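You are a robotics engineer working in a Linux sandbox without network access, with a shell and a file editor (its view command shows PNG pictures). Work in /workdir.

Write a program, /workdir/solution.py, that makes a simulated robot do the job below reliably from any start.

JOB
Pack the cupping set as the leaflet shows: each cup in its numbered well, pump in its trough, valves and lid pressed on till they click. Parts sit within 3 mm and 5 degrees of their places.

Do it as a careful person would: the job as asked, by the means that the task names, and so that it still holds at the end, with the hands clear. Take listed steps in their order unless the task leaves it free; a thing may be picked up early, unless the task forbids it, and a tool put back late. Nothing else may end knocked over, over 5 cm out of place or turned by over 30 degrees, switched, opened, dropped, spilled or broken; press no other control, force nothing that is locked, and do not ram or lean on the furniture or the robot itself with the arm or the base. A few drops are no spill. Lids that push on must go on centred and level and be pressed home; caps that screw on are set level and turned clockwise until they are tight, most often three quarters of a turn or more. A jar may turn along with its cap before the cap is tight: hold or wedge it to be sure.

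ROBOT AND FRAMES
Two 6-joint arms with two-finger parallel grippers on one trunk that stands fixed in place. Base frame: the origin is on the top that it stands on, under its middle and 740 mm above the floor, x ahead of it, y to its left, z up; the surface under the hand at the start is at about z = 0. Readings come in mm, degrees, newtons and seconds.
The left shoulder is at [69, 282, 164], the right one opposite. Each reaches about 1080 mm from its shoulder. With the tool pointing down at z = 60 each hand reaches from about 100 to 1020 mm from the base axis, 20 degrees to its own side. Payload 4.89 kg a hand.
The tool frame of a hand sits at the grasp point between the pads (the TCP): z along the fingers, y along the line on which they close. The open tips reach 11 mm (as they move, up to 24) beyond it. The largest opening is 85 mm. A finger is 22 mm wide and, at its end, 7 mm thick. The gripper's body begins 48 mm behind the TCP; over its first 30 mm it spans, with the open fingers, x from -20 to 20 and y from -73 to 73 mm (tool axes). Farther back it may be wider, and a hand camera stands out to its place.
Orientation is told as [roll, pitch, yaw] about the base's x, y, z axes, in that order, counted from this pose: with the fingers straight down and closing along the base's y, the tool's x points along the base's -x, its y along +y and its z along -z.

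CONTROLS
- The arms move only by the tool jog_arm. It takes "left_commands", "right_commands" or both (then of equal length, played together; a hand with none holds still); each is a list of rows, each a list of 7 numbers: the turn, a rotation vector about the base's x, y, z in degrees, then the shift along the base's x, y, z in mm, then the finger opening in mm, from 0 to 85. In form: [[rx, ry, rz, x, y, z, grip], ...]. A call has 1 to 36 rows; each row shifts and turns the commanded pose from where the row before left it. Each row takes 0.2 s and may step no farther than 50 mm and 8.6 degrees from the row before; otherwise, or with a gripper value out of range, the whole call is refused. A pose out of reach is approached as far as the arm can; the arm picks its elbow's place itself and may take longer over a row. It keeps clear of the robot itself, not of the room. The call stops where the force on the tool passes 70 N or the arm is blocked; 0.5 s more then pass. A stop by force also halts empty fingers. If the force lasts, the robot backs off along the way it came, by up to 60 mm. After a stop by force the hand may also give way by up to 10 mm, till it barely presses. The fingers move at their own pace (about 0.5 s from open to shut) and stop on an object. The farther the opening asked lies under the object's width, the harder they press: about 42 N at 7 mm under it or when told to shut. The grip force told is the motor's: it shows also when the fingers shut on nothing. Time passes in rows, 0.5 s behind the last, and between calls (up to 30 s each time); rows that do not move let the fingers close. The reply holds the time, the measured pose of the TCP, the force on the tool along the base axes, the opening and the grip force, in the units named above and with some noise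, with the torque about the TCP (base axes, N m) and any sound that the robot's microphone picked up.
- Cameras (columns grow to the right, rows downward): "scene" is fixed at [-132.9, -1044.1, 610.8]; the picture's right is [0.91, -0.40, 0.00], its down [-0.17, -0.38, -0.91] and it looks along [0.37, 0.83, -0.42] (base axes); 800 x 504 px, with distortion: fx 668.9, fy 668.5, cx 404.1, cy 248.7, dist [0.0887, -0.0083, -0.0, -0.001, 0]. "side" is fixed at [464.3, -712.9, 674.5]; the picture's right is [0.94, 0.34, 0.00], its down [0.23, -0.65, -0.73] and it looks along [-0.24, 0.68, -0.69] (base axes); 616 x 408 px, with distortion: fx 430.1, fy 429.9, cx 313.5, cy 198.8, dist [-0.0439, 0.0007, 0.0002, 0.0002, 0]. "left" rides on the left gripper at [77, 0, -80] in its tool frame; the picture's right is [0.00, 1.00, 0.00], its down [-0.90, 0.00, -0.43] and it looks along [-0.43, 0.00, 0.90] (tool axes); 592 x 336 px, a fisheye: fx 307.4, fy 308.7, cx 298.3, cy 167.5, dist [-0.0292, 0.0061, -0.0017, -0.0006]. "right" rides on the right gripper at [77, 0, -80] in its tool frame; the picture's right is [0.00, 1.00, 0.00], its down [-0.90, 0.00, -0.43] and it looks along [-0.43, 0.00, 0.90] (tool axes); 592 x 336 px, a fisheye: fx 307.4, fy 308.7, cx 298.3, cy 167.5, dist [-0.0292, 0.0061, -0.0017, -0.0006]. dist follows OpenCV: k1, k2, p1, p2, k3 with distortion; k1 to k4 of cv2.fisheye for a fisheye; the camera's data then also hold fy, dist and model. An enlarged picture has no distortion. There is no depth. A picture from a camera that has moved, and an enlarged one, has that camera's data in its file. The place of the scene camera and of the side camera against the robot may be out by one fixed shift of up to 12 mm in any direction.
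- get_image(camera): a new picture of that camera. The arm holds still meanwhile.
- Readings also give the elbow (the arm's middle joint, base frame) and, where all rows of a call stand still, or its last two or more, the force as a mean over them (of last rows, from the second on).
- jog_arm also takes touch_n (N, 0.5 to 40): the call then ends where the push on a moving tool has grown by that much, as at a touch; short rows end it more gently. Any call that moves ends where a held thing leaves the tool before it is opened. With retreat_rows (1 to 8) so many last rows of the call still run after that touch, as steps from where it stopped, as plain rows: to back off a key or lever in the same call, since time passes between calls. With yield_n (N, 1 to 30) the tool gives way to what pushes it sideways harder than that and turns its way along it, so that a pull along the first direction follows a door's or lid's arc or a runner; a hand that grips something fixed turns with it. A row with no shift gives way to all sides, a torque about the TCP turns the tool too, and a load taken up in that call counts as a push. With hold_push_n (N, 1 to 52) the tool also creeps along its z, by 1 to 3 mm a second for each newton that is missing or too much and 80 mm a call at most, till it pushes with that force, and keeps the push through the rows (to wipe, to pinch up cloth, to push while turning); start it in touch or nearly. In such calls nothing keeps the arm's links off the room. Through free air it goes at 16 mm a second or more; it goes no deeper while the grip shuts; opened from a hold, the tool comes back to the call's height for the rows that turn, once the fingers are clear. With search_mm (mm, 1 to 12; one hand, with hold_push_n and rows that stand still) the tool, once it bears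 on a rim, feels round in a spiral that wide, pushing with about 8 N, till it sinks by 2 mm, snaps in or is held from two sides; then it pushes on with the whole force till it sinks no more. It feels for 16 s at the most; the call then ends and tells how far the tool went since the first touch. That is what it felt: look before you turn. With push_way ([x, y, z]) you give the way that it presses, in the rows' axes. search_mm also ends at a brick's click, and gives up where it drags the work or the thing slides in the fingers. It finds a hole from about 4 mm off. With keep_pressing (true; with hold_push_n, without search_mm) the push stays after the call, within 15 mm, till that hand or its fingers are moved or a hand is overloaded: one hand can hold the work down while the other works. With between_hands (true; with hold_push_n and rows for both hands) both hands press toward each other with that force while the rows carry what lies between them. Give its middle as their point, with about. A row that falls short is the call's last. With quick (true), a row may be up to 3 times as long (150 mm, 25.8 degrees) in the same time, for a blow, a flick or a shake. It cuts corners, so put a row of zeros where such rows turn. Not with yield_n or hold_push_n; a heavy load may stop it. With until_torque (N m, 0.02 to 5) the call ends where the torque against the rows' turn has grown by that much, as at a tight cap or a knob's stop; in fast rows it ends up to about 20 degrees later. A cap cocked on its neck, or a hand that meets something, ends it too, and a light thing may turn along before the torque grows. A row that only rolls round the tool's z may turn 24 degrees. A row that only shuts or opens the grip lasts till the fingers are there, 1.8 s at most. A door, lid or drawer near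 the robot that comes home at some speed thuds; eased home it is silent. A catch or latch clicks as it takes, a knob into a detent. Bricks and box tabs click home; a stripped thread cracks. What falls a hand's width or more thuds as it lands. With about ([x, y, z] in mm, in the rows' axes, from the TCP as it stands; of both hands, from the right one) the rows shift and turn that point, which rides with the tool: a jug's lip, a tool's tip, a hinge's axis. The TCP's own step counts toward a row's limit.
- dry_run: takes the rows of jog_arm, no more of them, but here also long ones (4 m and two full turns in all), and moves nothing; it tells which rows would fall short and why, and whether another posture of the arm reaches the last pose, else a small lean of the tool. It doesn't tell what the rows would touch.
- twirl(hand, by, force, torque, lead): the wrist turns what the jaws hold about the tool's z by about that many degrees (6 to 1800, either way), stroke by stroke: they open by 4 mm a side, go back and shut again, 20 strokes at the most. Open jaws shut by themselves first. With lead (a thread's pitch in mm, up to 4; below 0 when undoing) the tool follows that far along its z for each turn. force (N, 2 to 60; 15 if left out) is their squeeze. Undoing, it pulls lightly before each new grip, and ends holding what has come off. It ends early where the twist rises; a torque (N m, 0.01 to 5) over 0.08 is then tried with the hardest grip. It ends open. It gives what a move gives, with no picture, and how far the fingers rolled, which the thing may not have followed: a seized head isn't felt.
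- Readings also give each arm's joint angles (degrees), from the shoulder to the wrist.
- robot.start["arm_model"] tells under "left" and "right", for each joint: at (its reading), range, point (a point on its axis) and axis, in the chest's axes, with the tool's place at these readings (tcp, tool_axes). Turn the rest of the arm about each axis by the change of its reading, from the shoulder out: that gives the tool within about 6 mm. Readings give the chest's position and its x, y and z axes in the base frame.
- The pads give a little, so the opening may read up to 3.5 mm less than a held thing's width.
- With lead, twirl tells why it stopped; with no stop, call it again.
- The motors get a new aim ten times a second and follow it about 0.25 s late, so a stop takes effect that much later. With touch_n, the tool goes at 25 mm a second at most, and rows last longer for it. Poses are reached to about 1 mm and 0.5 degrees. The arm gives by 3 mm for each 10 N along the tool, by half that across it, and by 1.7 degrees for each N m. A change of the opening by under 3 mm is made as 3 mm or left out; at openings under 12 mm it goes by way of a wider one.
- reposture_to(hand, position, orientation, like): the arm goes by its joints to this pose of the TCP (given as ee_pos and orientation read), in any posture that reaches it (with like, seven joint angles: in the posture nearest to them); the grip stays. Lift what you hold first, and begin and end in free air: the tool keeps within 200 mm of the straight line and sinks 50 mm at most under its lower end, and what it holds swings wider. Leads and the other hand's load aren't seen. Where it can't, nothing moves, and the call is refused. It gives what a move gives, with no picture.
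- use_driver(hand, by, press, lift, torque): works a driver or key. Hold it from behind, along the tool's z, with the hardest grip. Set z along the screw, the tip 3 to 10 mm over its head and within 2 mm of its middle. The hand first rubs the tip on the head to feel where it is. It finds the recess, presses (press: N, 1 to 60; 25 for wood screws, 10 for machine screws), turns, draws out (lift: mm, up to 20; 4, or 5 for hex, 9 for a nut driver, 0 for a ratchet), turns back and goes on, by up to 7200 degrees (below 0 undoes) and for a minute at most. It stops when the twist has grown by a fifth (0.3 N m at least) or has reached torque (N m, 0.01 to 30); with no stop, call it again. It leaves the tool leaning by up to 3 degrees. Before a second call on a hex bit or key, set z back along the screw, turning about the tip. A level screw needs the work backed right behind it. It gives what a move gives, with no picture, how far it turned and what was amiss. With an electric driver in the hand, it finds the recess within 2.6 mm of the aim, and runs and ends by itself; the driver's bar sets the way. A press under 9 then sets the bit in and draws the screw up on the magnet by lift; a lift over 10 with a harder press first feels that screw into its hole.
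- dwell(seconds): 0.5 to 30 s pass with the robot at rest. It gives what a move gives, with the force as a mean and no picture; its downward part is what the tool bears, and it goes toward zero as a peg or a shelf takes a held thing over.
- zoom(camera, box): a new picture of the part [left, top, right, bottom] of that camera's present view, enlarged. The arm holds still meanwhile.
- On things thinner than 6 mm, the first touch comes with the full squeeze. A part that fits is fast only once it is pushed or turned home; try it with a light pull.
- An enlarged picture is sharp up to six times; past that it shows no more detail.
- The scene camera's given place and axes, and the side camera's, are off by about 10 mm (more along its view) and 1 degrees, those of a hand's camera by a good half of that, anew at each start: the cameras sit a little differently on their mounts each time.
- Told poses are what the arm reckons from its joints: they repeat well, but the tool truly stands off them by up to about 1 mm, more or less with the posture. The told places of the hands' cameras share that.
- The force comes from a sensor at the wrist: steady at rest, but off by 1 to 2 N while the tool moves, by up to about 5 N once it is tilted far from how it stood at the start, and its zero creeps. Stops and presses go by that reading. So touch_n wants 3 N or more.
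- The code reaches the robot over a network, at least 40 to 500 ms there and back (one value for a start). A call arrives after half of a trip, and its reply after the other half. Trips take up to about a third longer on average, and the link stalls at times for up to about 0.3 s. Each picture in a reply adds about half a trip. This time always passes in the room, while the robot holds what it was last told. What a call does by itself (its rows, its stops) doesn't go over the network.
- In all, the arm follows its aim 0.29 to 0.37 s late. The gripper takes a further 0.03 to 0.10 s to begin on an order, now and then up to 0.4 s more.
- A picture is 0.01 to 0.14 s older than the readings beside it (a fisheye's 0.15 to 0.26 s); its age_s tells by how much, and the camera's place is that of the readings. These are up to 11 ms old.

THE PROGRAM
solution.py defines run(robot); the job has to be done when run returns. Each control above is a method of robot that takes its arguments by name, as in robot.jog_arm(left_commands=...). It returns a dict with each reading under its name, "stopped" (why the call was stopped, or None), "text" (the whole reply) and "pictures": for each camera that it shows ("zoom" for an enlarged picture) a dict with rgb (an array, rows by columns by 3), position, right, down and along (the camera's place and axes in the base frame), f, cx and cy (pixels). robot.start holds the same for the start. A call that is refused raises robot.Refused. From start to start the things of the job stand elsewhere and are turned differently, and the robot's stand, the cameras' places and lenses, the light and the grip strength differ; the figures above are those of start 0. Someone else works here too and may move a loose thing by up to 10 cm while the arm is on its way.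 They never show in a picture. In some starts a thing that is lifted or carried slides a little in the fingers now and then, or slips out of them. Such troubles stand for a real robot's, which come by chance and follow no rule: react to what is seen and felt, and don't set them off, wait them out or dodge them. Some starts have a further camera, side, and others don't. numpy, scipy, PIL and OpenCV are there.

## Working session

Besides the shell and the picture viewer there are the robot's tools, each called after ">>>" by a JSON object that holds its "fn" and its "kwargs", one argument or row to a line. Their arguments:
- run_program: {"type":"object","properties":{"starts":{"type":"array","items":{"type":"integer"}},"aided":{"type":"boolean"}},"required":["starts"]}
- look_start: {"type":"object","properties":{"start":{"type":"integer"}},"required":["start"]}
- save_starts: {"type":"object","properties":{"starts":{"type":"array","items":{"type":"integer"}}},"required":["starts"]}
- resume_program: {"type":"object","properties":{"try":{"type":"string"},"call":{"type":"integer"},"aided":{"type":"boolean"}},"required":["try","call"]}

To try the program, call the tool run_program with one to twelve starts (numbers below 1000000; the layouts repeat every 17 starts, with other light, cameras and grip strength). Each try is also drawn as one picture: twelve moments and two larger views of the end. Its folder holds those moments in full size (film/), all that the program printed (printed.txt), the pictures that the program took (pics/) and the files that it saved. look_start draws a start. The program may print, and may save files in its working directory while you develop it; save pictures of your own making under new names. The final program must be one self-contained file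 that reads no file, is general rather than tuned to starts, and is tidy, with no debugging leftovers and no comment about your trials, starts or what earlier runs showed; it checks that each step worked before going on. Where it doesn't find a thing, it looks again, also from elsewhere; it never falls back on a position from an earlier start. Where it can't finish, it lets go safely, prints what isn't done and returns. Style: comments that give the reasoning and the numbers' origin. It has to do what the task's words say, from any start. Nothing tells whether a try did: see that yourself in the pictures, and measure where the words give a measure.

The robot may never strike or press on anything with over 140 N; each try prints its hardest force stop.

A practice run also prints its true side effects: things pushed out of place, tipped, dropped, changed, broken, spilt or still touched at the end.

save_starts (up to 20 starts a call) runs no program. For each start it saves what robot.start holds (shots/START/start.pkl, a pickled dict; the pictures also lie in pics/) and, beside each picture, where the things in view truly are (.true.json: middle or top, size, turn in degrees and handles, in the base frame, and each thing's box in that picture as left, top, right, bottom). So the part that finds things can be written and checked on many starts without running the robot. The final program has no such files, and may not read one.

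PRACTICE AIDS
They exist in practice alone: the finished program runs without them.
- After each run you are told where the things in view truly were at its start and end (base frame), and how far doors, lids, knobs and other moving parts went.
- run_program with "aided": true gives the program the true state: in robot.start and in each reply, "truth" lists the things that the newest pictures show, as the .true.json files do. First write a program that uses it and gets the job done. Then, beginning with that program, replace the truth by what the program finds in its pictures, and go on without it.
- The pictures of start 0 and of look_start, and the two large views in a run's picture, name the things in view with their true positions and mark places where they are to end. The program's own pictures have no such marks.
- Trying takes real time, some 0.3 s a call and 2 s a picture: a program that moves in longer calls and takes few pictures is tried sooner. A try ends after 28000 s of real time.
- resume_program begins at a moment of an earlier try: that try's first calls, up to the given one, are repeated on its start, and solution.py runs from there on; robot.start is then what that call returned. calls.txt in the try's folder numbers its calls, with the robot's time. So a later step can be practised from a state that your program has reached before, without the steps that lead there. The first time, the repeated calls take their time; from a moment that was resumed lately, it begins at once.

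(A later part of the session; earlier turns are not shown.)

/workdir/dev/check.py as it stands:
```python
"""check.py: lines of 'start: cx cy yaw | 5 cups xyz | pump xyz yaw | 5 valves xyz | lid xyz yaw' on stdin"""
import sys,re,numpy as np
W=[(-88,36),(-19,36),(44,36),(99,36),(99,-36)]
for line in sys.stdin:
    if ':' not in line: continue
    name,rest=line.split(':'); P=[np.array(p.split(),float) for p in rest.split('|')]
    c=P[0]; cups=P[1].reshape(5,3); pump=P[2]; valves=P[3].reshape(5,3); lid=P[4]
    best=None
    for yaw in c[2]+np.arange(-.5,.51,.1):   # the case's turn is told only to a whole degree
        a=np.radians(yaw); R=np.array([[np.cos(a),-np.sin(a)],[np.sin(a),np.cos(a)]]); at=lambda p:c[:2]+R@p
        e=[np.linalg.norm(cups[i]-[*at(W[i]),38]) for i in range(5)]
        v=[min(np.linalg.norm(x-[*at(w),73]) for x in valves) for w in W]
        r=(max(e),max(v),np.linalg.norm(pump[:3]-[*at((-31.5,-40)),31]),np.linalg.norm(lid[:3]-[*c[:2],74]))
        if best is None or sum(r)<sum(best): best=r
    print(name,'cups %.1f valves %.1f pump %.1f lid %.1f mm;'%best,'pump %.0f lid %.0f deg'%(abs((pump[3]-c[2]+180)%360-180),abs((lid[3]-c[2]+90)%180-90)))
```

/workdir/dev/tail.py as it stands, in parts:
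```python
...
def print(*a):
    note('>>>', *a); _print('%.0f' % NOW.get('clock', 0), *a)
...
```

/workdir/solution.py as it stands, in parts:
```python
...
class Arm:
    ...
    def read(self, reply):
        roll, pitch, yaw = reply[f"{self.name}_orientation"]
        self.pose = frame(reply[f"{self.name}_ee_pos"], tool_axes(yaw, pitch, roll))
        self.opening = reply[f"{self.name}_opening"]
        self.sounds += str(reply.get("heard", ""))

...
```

View /workdir/runs/044_start524/film.png

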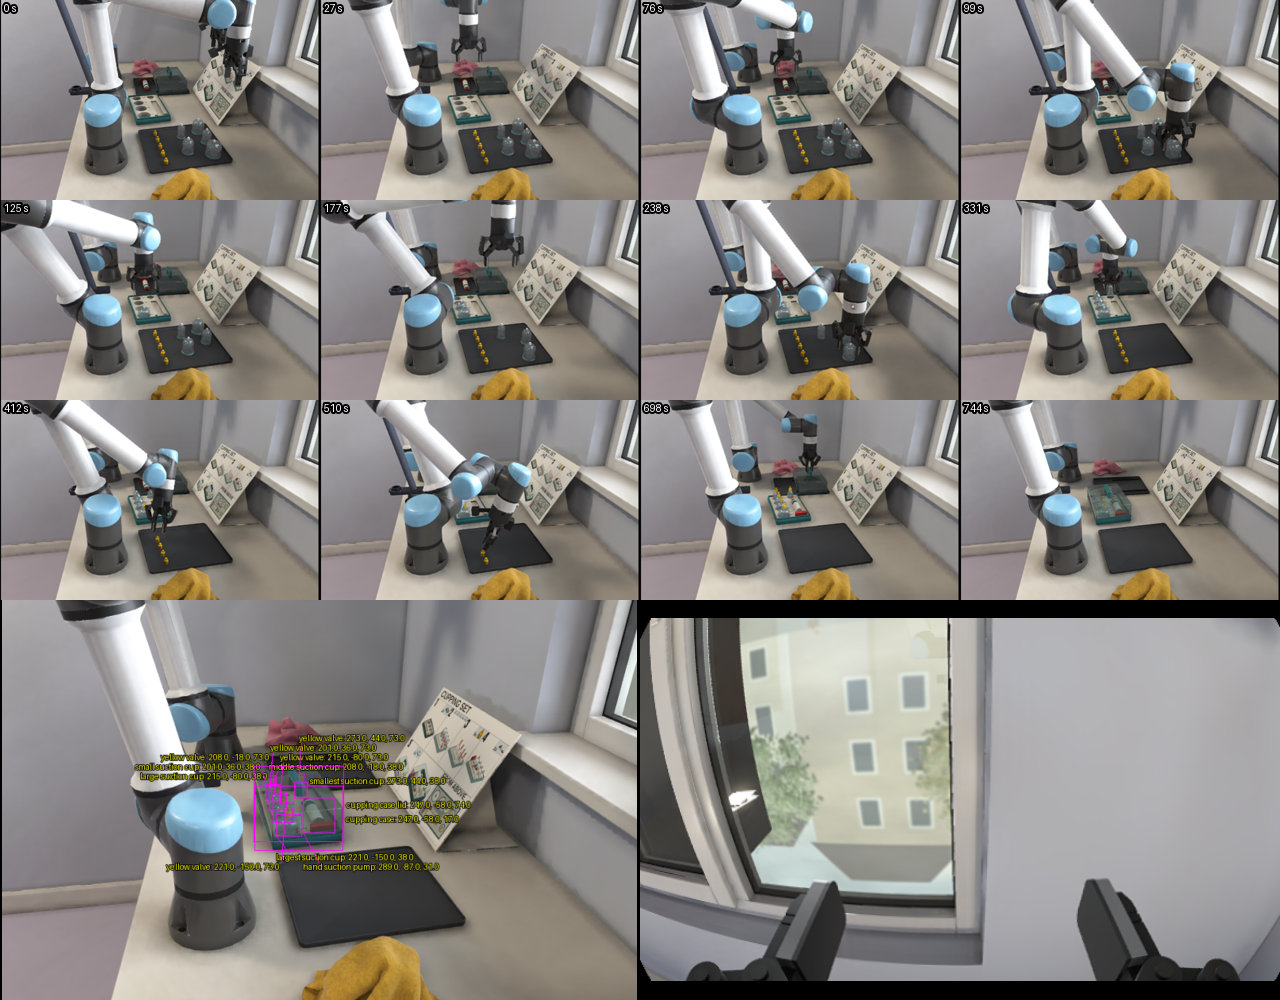

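>>> {"fn": "run_program", "kwargs": {
  "starts": [515,516,517,518,519,77001,123457,900001]
}}

```text
start 515: the program ran to its end; ended at 783 s after 456 calls; force stops 0; side effects: none; picture: runs/045_start515/film.png
truly, at the start (base frame, mm): cupping case middle [322.0, 28.0, 17.0], turned -8.0 degrees; largest suction cup middle [402.0, -350.0, 36.0], turned -98.0 degrees; large suction cup middle [423.0, -192.0, 36.0], turned -98.0 degrees; middle suction cup middle [322.0, -304.0, 36.0], turned -98.0 degrees; small suction cup middle [417.0, -272.0, 36.0], turned -98.0 degrees; smallest suction cup middle [340.0, -206.0, 36.0], turned -98.0 degrees; hand suction pump middle [271.0, 379.0, 18.0], turned -77.0 degrees; yellow valve middle [246.0, -156.0, 15.0], turned 82.0 degrees; yellow valve middle [240.0, -201.0, 15.0], turned 82.0 degrees; yellow valve middle [234.0, -247.0, 15.0], turned 82.0 degrees; yellow valve middle [228.0, -293.0, 15.0], turned 82.0 degrees; yellow valve middle [222.0, -338.0, 15.0], turned 82.0 degrees; cupping case lid middle [481.0, 428.0, 57.0], turned 177.0 degrees; cupping set leaflet middle [635.0, 40.0, 133.0], turned -90.0 degrees; black pump tray middle [363.0, 359.0, 7.0], turned -94.0 degrees; black cupping tray middle [318.0, -258.0, 6.0], turned -98.0 degrees
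truly, at the end (base frame, mm): cupping case middle [322.0, 28.0, 17.0], turned -8.0 degrees; largest suction cup middle [241.0, 75.0, 38.0], turned -90.0 degrees; large suction cup middle [309.0, 67.0, 38.0], turned -139.0 degrees; middle suction cup middle [371.0, 58.0, 38.0], turned -105.0 degrees; small suction cup middle [426.0, 51.0, 38.0], turned -133.0 degrees; smallest suction cup middle [417.0, -20.0, 38.0], turned -88.0 degrees; hand suction pump middle [285.0, -8.0, 31.0], turned -8.0 degrees; yellow valve middle [241.0, 75.0, 73.0], turned 89.0 degrees; yellow valve middle [309.0, 67.0, 73.0], turned 88.0 degrees; yellow valve middle [371.0, 58.0, 73.0], turned 75.0 degrees; yellow valve middle [426.0, 51.0, 73.0], turned 89.0 degrees; yellow valve middle [417.0, -20.0, 73.0], turned 75.0 degrees; cupping case lid middle [322.0, 28.0, 74.0], turned 172.0 degrees
The cupping set is packed.

start 516: the program ran to its end; ended at 676 s after 459 calls; force stops 0; side effects: none; picture: runs/045_start516/film.png
truly, at the start (base frame, mm): cupping case middle [339.0, 28.0, 17.0], turned -19.0 degrees; largest suction cup middle [415.0, -350.0, 36.0], turned -93.0 degrees; large suction cup middle [424.0, -191.0, 36.0], turned -93.0 degrees; middle suction cup middle [332.0, -311.0, 36.0], turned -93.0 degrees; small suction cup middle [425.0, -271.0, 36.0], turned -93.0 degrees; smallest suction cup middle [343.0, -211.0, 36.0], turned -93.0 degrees; hand suction pump middle [257.0, 339.0, 18.0], turned 84.0 degrees; yellow valve middle [245.0, -169.0, 15.0], turned 87.0 degrees; yellow valve middle [242.0, -215.0, 15.0], turned 87.0 degrees; yellow valve middle [240.0, -261.0, 15.0], turned 87.0 degrees; yellow valve middle [237.0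, -307.0, 15.0], turned 87.0 degrees; yellow valve middle [235.0, -353.0, 15.0], turned 87.0 degrees; cupping case lid middle [413.0, 314.0, 62.0], turned -94.0 degrees; cupping set leaflet middle [637.0, 16.0, 133.0], turned -88.0 degrees; black pump tray middle [358.0, 318.0, 7.0], turned -94.0 degrees; black cupping tray middle [325.0, -266.0, 6.0], turned -93.0 degrees
truly, at the end (base frame, mm): cupping case middle [339.0, 28.0, 17.0], turned -19.0 degrees; largest suction cup middle [268.0, 90.0, 38.0], turned -96.0 degrees; large suction cup middle [333.0, 69.0, 38.0], turned -85.0 degrees; middle suction cup middle [392.0, 48.0, 38.0], turned -79.0 degrees; small suction cup middle [444.0, 30.0, 38.0], turned -54.0 degrees; smallest suction cup middle [421.0, -38.0, 38.0], turned -82.0 degrees; hand suction pump middle [295.0, 0.0, 31.0], turned -19.0 degrees; yellow valve middle [268.0, 90.0, 73.0], turned 84.0 degrees; yellow valve middle [333.0, 69.0, 73.0], turned 83.0 degrees; yellow valve middle [392.0, 48.0, 73.0], turned 83.0 degrees; yellow valve middle [444.0, 30.0, 73.0], turned 83.0 degrees; yellow valve middle [421.0, -38.0, 73.0], turned 83.0 degrees; cupping case lid middle [339.0, 28.0, 74.0], turned -19.0 degrees
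The cupping set is packed.

start 517: the program ran to its end; ended at 841 s after 464 calls; force stops 0; side effects: none; picture: runs/045_start517/film.png
truly, at the start (base frame, mm): cupping case middle [349.0, 21.0, 17.0], turned -18.0 degrees; largest suction cup middle [411.0, -355.0, 36.0], turned -89.0 degrees; large suction cup middle [408.0, -195.0, 36.0], turned -89.0 degrees; middle suction cup middle [325.0, -321.0, 36.0], turned -89.0 degrees; small suction cup middle [415.0, -275.0, 36.0], turned -89.0 degrees; smallest suction cup middle [329.0, -221.0, 36.0], turned -89.0 degrees; hand suction pump middle [255.0, 353.0, 18.0], turned -113.0 degrees; yellow valve middle [228.0, -186.0, 15.0], turned 91.0 degrees; yellow valve middle [229.0, -232.0, 15.0], turned 91.0 degrees; yellow valve middle [230.0, -278.0, 15.0], turned 91.0 degrees; yellow valve middle [230.0, -324.0, 15.0], turned 91.0 degrees; yellow valve middle [231.0, -370.0, 15.0], turned 91.0 degrees; cupping case lid middle [478.0, 378.0, 60.0], turned 169.0 degrees; cupping set leaflet middle [628.0, -35.0, 133.0], turned -89.0 degrees; black pump tray middle [353.0, 355.0, 7.0], turned -91.0 degrees; black cupping tray middle [315.0, -276.0, 6.0], turned -89.0 degrees
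truly, at the end (base frame, mm): cupping case middle [349.0, 21.0, 17.0], turned -18.0 degrees; largest suction cup middle [276.0, 82.0, 38.0], turned -93.0 degrees; large suction cup middle [341.0, 62.0, 38.0], turned -74.0 degrees; middle suction cup middle [403.0, 41.0, 38.0], turned -75.0 degrees; small suction cup middle [454.0, 26.0, 38.0], turned -48.0 degrees; smallest suction cup middle [432.0, -43.0, 38.0], turned -76.0 degrees; hand suction pump middle [306.0, -8.0, 31.0], turned -18.0 degrees; yellow valve middle [276.0, 82.0, 73.0], turned 88.0 degrees; yellow valve middle [341.0, 62.0, 73.0], turned 88.0 degrees; yellow valve middle [403.0, 41.0, 73.0], turned 88.0 degrees; yellow valve middle [454.0, 26.0, 73.0], turned 88.0 degrees; yellow valve middle [432.0, -43.0, 73.0], turned 87.0 degrees; cupping case lid middle [349.0, 21.0, 74.0], turned 162.0 degrees
The cupping set is packed.

start 518: the program ran to its end; ended at 671 s after 468 calls; force stops 0; side effects: none; picture: runs/045_start518/film.png
truly, at the start (base frame, mm): cupping case middle [363.0, 16.0, 17.0], turned 163.0 degrees; largest suction cup middle [383.0, -380.0, 36.0], turned -101.0 degrees; large suction cup middle [413.0, -223.0, 36.0], turned -101.0 degrees; middle suction cup middle [306.0, -330.0, 36.0], turned -101.0 degrees; small suction cup middle [403.0, -303.0, 36.0], turned -101.0 degrees; smallest suction cup middle [330.0, -233.0, 36.0], turned -101.0 degrees; hand suction pump middle [269.0, 336.0, 18.0], turned 93.0 degrees; yellow valve middle [238.0, -178.0, 15.0], turned 79.0 degrees; yellow valve middle [230.0, -223.0, 15.0], turned 79.0 degrees; yellow valve middle [221.0, -268.0, 15.0], turned 79.0 degrees; yellow valve middle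 [213.0, -313.0, 15.0], turned 79.0 degrees; yellow valve middle [204.0, -359.0, 15.0], turned 79.0 degrees; cupping case lid middle [466.0, 405.0, 60.0], turned 15.0 degrees; cupping set leaflet middle [639.0, 41.0, 133.0], turned -90.0 degrees; black cupping tray middle [305.0, -284.0, 6.0], turned -101.0 degrees; black pump tray middle [354.0, 362.0, 7.0], turned -88.0 degrees
truly, at the end (base frame, mm): cupping case middle [363.0, 16.0, 17.0], turned 163.0 degrees; largest suction cup middle [437.0, -43.0, 38.0], turned -104.0 degrees; large suction cup middle [371.0, -24.0, 38.0], turned -139.0 degrees; middle suction cup middle [311.0, -6.0, 38.0], turned -116.0 degrees; small suction cup middle [258.0, 10.0, 38.0], turned -147.0 degrees; smallest suction cup middle [279.0, 78.0, 38.0], turned -104.0 degrees; hand suction pump middle [407.0, 46.0, 31.0], turned 163.0 degrees; yellow valve middle [437.0, -43.0, 73.0], turned 77.0 degrees; yellow valve middle [371.0, -24.0, 73.0], turned 78.0 degrees; yellow valve middle [311.0, -6.0, 73.0], turned 76.0 degrees; yellow valve middle [258.0, 10.0, 73.0], turned 77.0 degrees; yellow valve middle [279.0, 78.0, 73.0], turned 77.0 degrees; cupping case lid middle [363.0, 16.0, 74.0], turned -17.0 degrees
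The cupping set is packed.

start 519: the program ran to its end; ended at 775 s after 458 calls; force stops 0; side effects: none; picture: runs/045_start519/film.png
truly, at the start (base frame, mm): cupping case middle [281.0, 38.0, 17.0], turned 20.0 degrees; largest suction cup middle [402.0, -397.0, 36.0], turned -106.0 degrees; large suction cup middle [445.0, -243.0, 36.0], turned -106.0 degrees; middle suction cup middle [330.0, -340.0, 36.0], turned -106.0 degrees; small suction cup middle [428.0, -321.0, 36.0], turned -106.0 degrees; smallest suction cup middle [361.0, -245.0, 36.0], turned -106.0 degrees; hand suction pump middle [279.0, 344.0, 18.0], turned -93.0 degrees; yellow valve middle [275.0, -183.0, 15.0], turned 74.0 degrees; yellow valve middle [262.0, -227.0, 15.0], turned 74.0 degrees; yellow valve middle [250.0, -271.0, 15.0], turned 74.0 degrees; yellow valve middle [238.0, -316.0, 15.0], turned 74.0 degrees; yellow valve middle [225.0, -360.0, 15.0], turned 74.0 degrees; cupping case lid middle [419.0, 332.0, 62.0], turned -93.0 degrees; cupping set leaflet middle [634.0, 0.0, 133.0], turned -90.0 degrees; black pump tray middle [364.0, 335.0, 7.0], turned -93.0 degrees; black cupping tray middle [332.0, -294.0, 6.0], turned -106.0 degrees
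truly, at the end (base frame, mm): cupping case middle [281.0, 38.0, 17.0], turned 20.0 degrees; largest suction cup middle [187.0, 41.0, 38.0], turned -101.0 degrees; large suction cup middle [251.0, 67.0, 38.0], turned -104.0 degrees; middle suction cup middle [310.0, 88.0, 38.0], turned -115.0 degrees; small suction cup middle [362.0, 107.0, 38.0], turned -145.0 degrees; smallest suction cup middle [387.0, 39.0, 38.0], turned -99.0 degrees; hand suction pump middle [265.0, -11.0, 31.0], turned 20.0 degrees; yellow valve middle [187.0, 41.0, 73.0], turned 80.0 degrees; yellow valve middle [251.0, 67.0, 73.0], turned 80.0 degrees; yellow valve middle [310.0, 88.0, 73.0], turned 80.0 degrees; yellow valve middle [362.0, 107.0, 73.0], turned 81.0 degrees; yellow valve middle [387.0, 39.0, 73.0], turned 75.0 degrees; cupping case lid middle [281.0, 38.0, 74.0], turned -160.0 degrees
The cupping set is packed.

start 77001: the program ran to its end; ended at 835 s after 488 calls; force stops 0; side effects: none; picture: runs/045_start77001/film.png
truly, at the start (base frame, mm): cupping case middle [363.0, 16.0, 17.0], turned 163.0 degrees; largest suction cup middle [383.0, -380.0, 36.0], turned -101.0 degrees; large suction cup middle [413.0, -223.0, 36.0], turned -101.0 degrees; middle suction cup middle [306.0, -330.0, 36.0], turned -101.0 degrees; small suction cup middle [403.0, -303.0, 36.0], turned -101.0 degrees; smallest suction cup middle [330.0, -233.0, 36.0], turned -101.0 degrees; hand suction pump middle [269.0, 336.0, 18.0], turned 93.0 degrees; yellow valve middle [238.0, -178.0, 15.0], turned 79.0 degrees; yellow valve middle [230.0, -223.0, 15.0], turned 79.0 degrees; yellow valve middle [221.0, -268.0, 15.0], turned 79.0 degrees; yellow valve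 middle [213.0, -313.0, 15.0], turned 79.0 degrees; yellow valve middle [204.0, -359.0, 15.0], turned 79.0 degrees; cupping case lid middle [466.0, 405.0, 60.0], turned 15.0 degrees; cupping set leaflet middle [639.0, 41.0, 133.0], turned -90.0 degrees; black pump tray middle [354.0, 362.0, 7.0], turned -88.0 degrees; black cupping tray middle [305.0, -284.0, 6.0], turned -101.0 degrees
truly, at the end (base frame, mm): cupping case middle [363.0, 16.0, 17.0], turned 163.0 degrees; largest suction cup middle [436.0, -44.0, 38.0], turned -103.0 degrees; large suction cup middle [371.0, -24.0, 38.0], turned -92.0 degrees; middle suction cup middle [311.0, -6.0, 38.0], turned -68.0 degrees; small suction cup middle [257.0, 8.0, 38.0], turned -54.0 degrees; smallest suction cup middle [279.0, 78.0, 38.0], turned -87.0 degrees; hand suction pump middle [406.0, 44.0, 31.0], turned 164.0 degrees; yellow valve middle [436.0, -44.0, 73.0], turned 78.0 degrees; yellow valve middle [371.0, -24.0, 73.0], turned 78.0 degrees; yellow valve middle [311.0, -6.0, 73.0], turned 77.0 degrees; yellow valve middle [257.0, 8.0, 73.0], turned 79.0 degrees; yellow valve middle [279.0, 78.0, 73.0], turned 125.0 degrees; cupping case lid middle [363.0, 16.0, 74.0], turned -17.0 degrees
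Setback: the valve is no longer under the fingers.
The cupping set is packed.

start 123457: the program ran to its end; ended at 719 s after 469 calls; force stops 0; side effects: none; picture: runs/045_start123457/film.png
truly, at the start (base frame, mm): cupping case middle [333.0, 230.0, 17.0], turned -176.0 degrees; largest suction cup middle [379.0, -177.0, 36.0], turned -93.0 degrees; large suction cup middle [388.0, -17.0, 36.0], turned -93.0 degrees; middle suction cup middle [296.0, -137.0, 36.0], turned -93.0 degrees; small suction cup middle [388.0, -97.0, 36.0], turned -93.0 degrees; smallest suction cup middle [307.0, -37.0, 36.0], turned -93.0 degrees; hand suction pump middle [268.0, 573.0, 18.0], turned -105.0 degrees; yellow valve middle [209.0, 5.0, 15.0], turned 87.0 degrees; yellow valve middle [206.0, -40.0, 15.0], turned 87.0 degrees; yellow valve middle [204.0, -86.0, 15.0], turned 87.0 degrees; yellow valve middle [201.0, -132.0, 15.0], turned 87.0 degrees; yellow valve middle [198.0, -178.0, 15.0], turned 87.0 degrees; cupping case lid middle [441.0, 529.0, 59.0], turned -88.0 degrees; black pump tray middle [355.0, 545.0, 7.0], turned -90.0 degrees; cupping set leaflet middle [635.0, 240.0, 133.0], turned -90.0 degrees; black cupping tray middle [288.0, -91.0, 6.0], turned -93.0 degrees
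truly, at the end (base frame, mm): cupping case middle [333.0, 230.0, 17.0], turned -176.0 degrees; largest suction cup middle [422.0, 202.0, 38.0], turned -89.0 degrees; large suction cup middle [354.0, 196.0, 38.0], turned -116.0 degrees; middle suction cup middle [291.0, 191.0, 38.0], turned -103.0 degrees; small suction cup middle [237.0, 188.0, 38.0], turned 180.0 degrees; smallest suction cup middle [232.0, 259.0, 38.0], turned -91.0 degrees; hand suction pump middle [363.0, 272.0, 31.0], turned -176.0 degrees; yellow valve middle [422.0, 202.0, 73.0], turned 91.0 degrees; yellow valve middle [354.0, 196.0, 73.0], turned 87.0 degrees; yellow valve middle [291.0, 191.0, 73.0], turned 92.0 degrees; yellow valve middle [237.0, 188.0, 73.0], turned 90.0 degrees; yellow valve middle [232.0, 259.0, 73.0], turned 92.0 degrees; cupping case lid middle [333.0, 230.0, 74.0], turned 4.0 degrees
The cupping set is packed.

start 900001: the program ran to its end; ended at 830 s after 489 calls; force stops 0; side effects: none; picture: runs/045_start900001/film.png
truly, at the start (base frame, mm): cupping case middle [267.0, 75.0, 17.0], turned 173.0 degrees; largest suction cup middle [416.0, -375.0, 36.0], turned -99.0 degrees; large suction cup middle [440.0, -217.0, 36.0], turned -99.0 degrees; middle suction cup middle [337.0, -327.0, 36.0], turned -99.0 degrees; small suction cup middle [433.0, -297.0, 36.0], turned -99.0 degrees; smallest suction cup middle [357.0, -229.0, 36.0], turned -99.0 degrees; hand suction pump middle [245.0, 270.0, 18.0], turned 93.0 degrees; yellow valve middle [264.0, -177.0, 15.0], turned 81.0 degrees; yellow valve middle [257.0, -223.0, 15.0], turned 81.0 degrees; yellow valve middle [250.0, -268.0, 15.0], turned 81.0 degrees; yellow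 valve middle [243.0, -314.0, 15.0], turned 81.0 degrees; yellow valve middle [236.0, -359.0, 15.0], turned 81.0 degrees; cupping case lid middle [450.0, 313.0, 58.0], turned -90.0 degrees; cupping set leaflet middle [635.0, 40.0, 133.0], turned -90.0 degrees; black cupping tray middle [334.0, -281.0, 6.0], turned -99.0 degrees; black pump tray middle [355.0, 345.0, 7.0], turned -90.0 degrees
truly, at the end (base frame, mm): cupping case middle [268.0, 75.0, 17.0], turned 173.0 degrees; largest suction cup middle [351.0, 30.0, 38.0], turned -76.0 degrees; large suction cup middle [282.0, 37.0, 38.0], turned -60.0 degrees; middle suction cup middle [221.0, 44.0, 38.0], turned -76.0 degrees; small suction cup middle [166.0, 51.0, 38.0], turned -59.0 degrees; smallest suction cup middle [174.0, 123.0, 38.0], turned -107.0 degrees; hand suction pump middle [305.0, 109.0, 31.0], turned 174.0 degrees; yellow valve middle [351.0, 30.0, 73.0], turned 75.0 degrees; yellow valve middle [282.0, 37.0, 73.0], turned 74.0 degrees; yellow valve middle [221.0, 44.0, 73.0], turned 74.0 degrees; yellow valve middle [166.0, 51.0, 73.0], turned 74.0 degrees; yellow valve middle [174.0, 123.0, 73.0], turned 164.0 degrees; cupping case lid middle [268.0, 75.0, 74.0], turned -7.0 degrees
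Setback: the valve is no longer under the fingers.
The cupping set is packed.
```

```bash
cd /workdir && grep -q "^515" dev/final.txt || cat >> dev/final.txt <<'E'
515: 322 28 -8 | 241 75 38 309 67 38 371 58 38 426 51 38 417 -20 38 | 285 -8 31 -8 | 241 75 73 309 67 73 371 58 73 426 51 73 417 -20 73 | 322 28 74 172
516: 339 28 -19 | 268 90 38 333 69 38 392 48 38 444 30 38 421 -38 38 | 295 0 31 -19 | 268 90 73 333 69 73 392 48 73 444 30 73 421 -38 73 | 339 28 74 -19
517: 349 21 -18 | 276 82 38 341 62 38 403 41 38 454 26 38 432 -43 38 | 306 -8 31 -18 | 276 82 73 341 62 73 403 41 73 454 26 73 432 -43 73 | 349 21 74 162
518: 363 16 163 | 437 -43 38 371 -24 38 311 -6 38 258 10 38 279 78 38 | 407 46 31 163 | 437 -43 73 371 -24 73 311 -6 73 258 10 73 279 78 73 | 363 16 74 -17
519: 281 38 20 | 187 41 38 251 67 38 310 88 38 362 107 38 387 39 38 | 265 -11 31 20 | 187 41 73 251 67 73 310 88 73 362 107 73 387 39 73 | 281 38 74 -160
77001: 363 16 163 | 436 -44 38 371 -24 38 311 -6 38 257 8 38 279 78 38 | 406 44 31 164 | 436 -44 73 371 -24 73 311 -6 73 257 8 73 279 78 73 | 363 16 74 -17
123457: 333 230 -176 | 422 202 38 354 196 38 291 191 38 237 188 38 232 259 38 | 363 272 31 -176 | 422 202 73 354 196 73 291 191 73 237 188 73 232 259 73 | 333 230 74 4
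900001: 268 75 173 | 351 30 38 282 37 38 221 44 38 166 51 38 174 123 38 | 305 109 31 174 | 351 30 73 282 37 73 221 44 73 166 51 73 174 123 73 | 268 75 74 -7
E
python3 dev/check.py < dev/final.txt | tail -8; wc -l < dev/final.txt
md5sum solution.py runs/04[345]_*/solution.py | cut -c1-32 | sort | uniq -c
cat runs/04[345]_*/printed.txt | sort | uniq -c
grep -l "no longer" runs/04[345]_*/printed.txt | wc -l
grep -n "truth\|pickle\|open(" solution.py; tail -14 solution.py; ls runs/043_start521/film | tr '\n' ' '
```

```text
515 cups 1.7 valves 1.7 pump 0.7 lid 0.0 mm; pump 0 lid 0 deg
516 cups 0.8 valves 0.8 pump 1.3 lid 0.0 mm; pump 0 lid 0 deg
517 cups 1.3 valves 1.3 pump 1.0 lid 0.0 mm; pump 0 lid 0 deg
518 cups 0.9 valves 0.9 pump 2.5 lid 0.0 mm; pump 0 lid 0 deg
519 cups 1.6 valves 1.6 pump 0.7 lid 0.0 mm; pump 0 lid 0 deg
77001 cups 1.8 valves 1.8 pump 2.0 lid 0.0 mm; pump 1 lid 0 deg
123457 cups 1.8 valves 1.8 pump 1.8 lid 0.0 mm; pump 0 lid 0 deg
900001 cups 0.9 valves 0.9 pump 2.4 lid 0.0 mm; pump 1 lid 0 deg
20
     21 c753af30170d4383ec1359a695d261df
      2 Setback: the cup 2 is no longer under the fingers.
      1 Setback: the cup 3 is no longer under the fingers.
      1 Setback: the cup 4 is no longer under the fingers.
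      4 Setback: the left hand has no room to grip the pump.
      1 Setback: the right hand has no room to grip the pump.
      3 Setback: the valve is no longer under the fingers.
     20 The cupping set is packed.
7
        self.loose = [thing for thing in self.loose if thing.part is not part or part is VALVE]
        self.upset = False


def run(robot):
    packer = Packer(robot)
    try:
        packer.pack_all()
        print("The cupping set is packed.")
    except (Unfinished, Mishap, robot.Refused) as reason:
        missing = [seat.name for seats in STEPS for seat in seats if seat not in packer.packed]
        print(f"Not finished: {reason}. Still to pack: {', '.join(missing)}.")
    finally:
        packer.leave()
00_0s.png 01_24s.png 02_70s.png 03_100s.png 04_125s.png 05_171s.png 06_317s.png 07_448s.png 08_556s.png 09_685s.png 10_937s.png 11_1050s.png 
```

```bash
cd /workdir && md5sum solution.py dev/solution_v3.py && wc -l solution.py && python3 -c "import ast;ast.parse(open('solution.py').read());print('parses')" && grep -nE "truth|open\(|pickle|imread|imwrite|np\.load|np\.save" solution.py | head
```

```text
c753af30170d4383ec1359a695d261df  solution.py
c753af30170d4383ec1359a695d261df  dev/solution_v3.py
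1699 solution.py
parses
```

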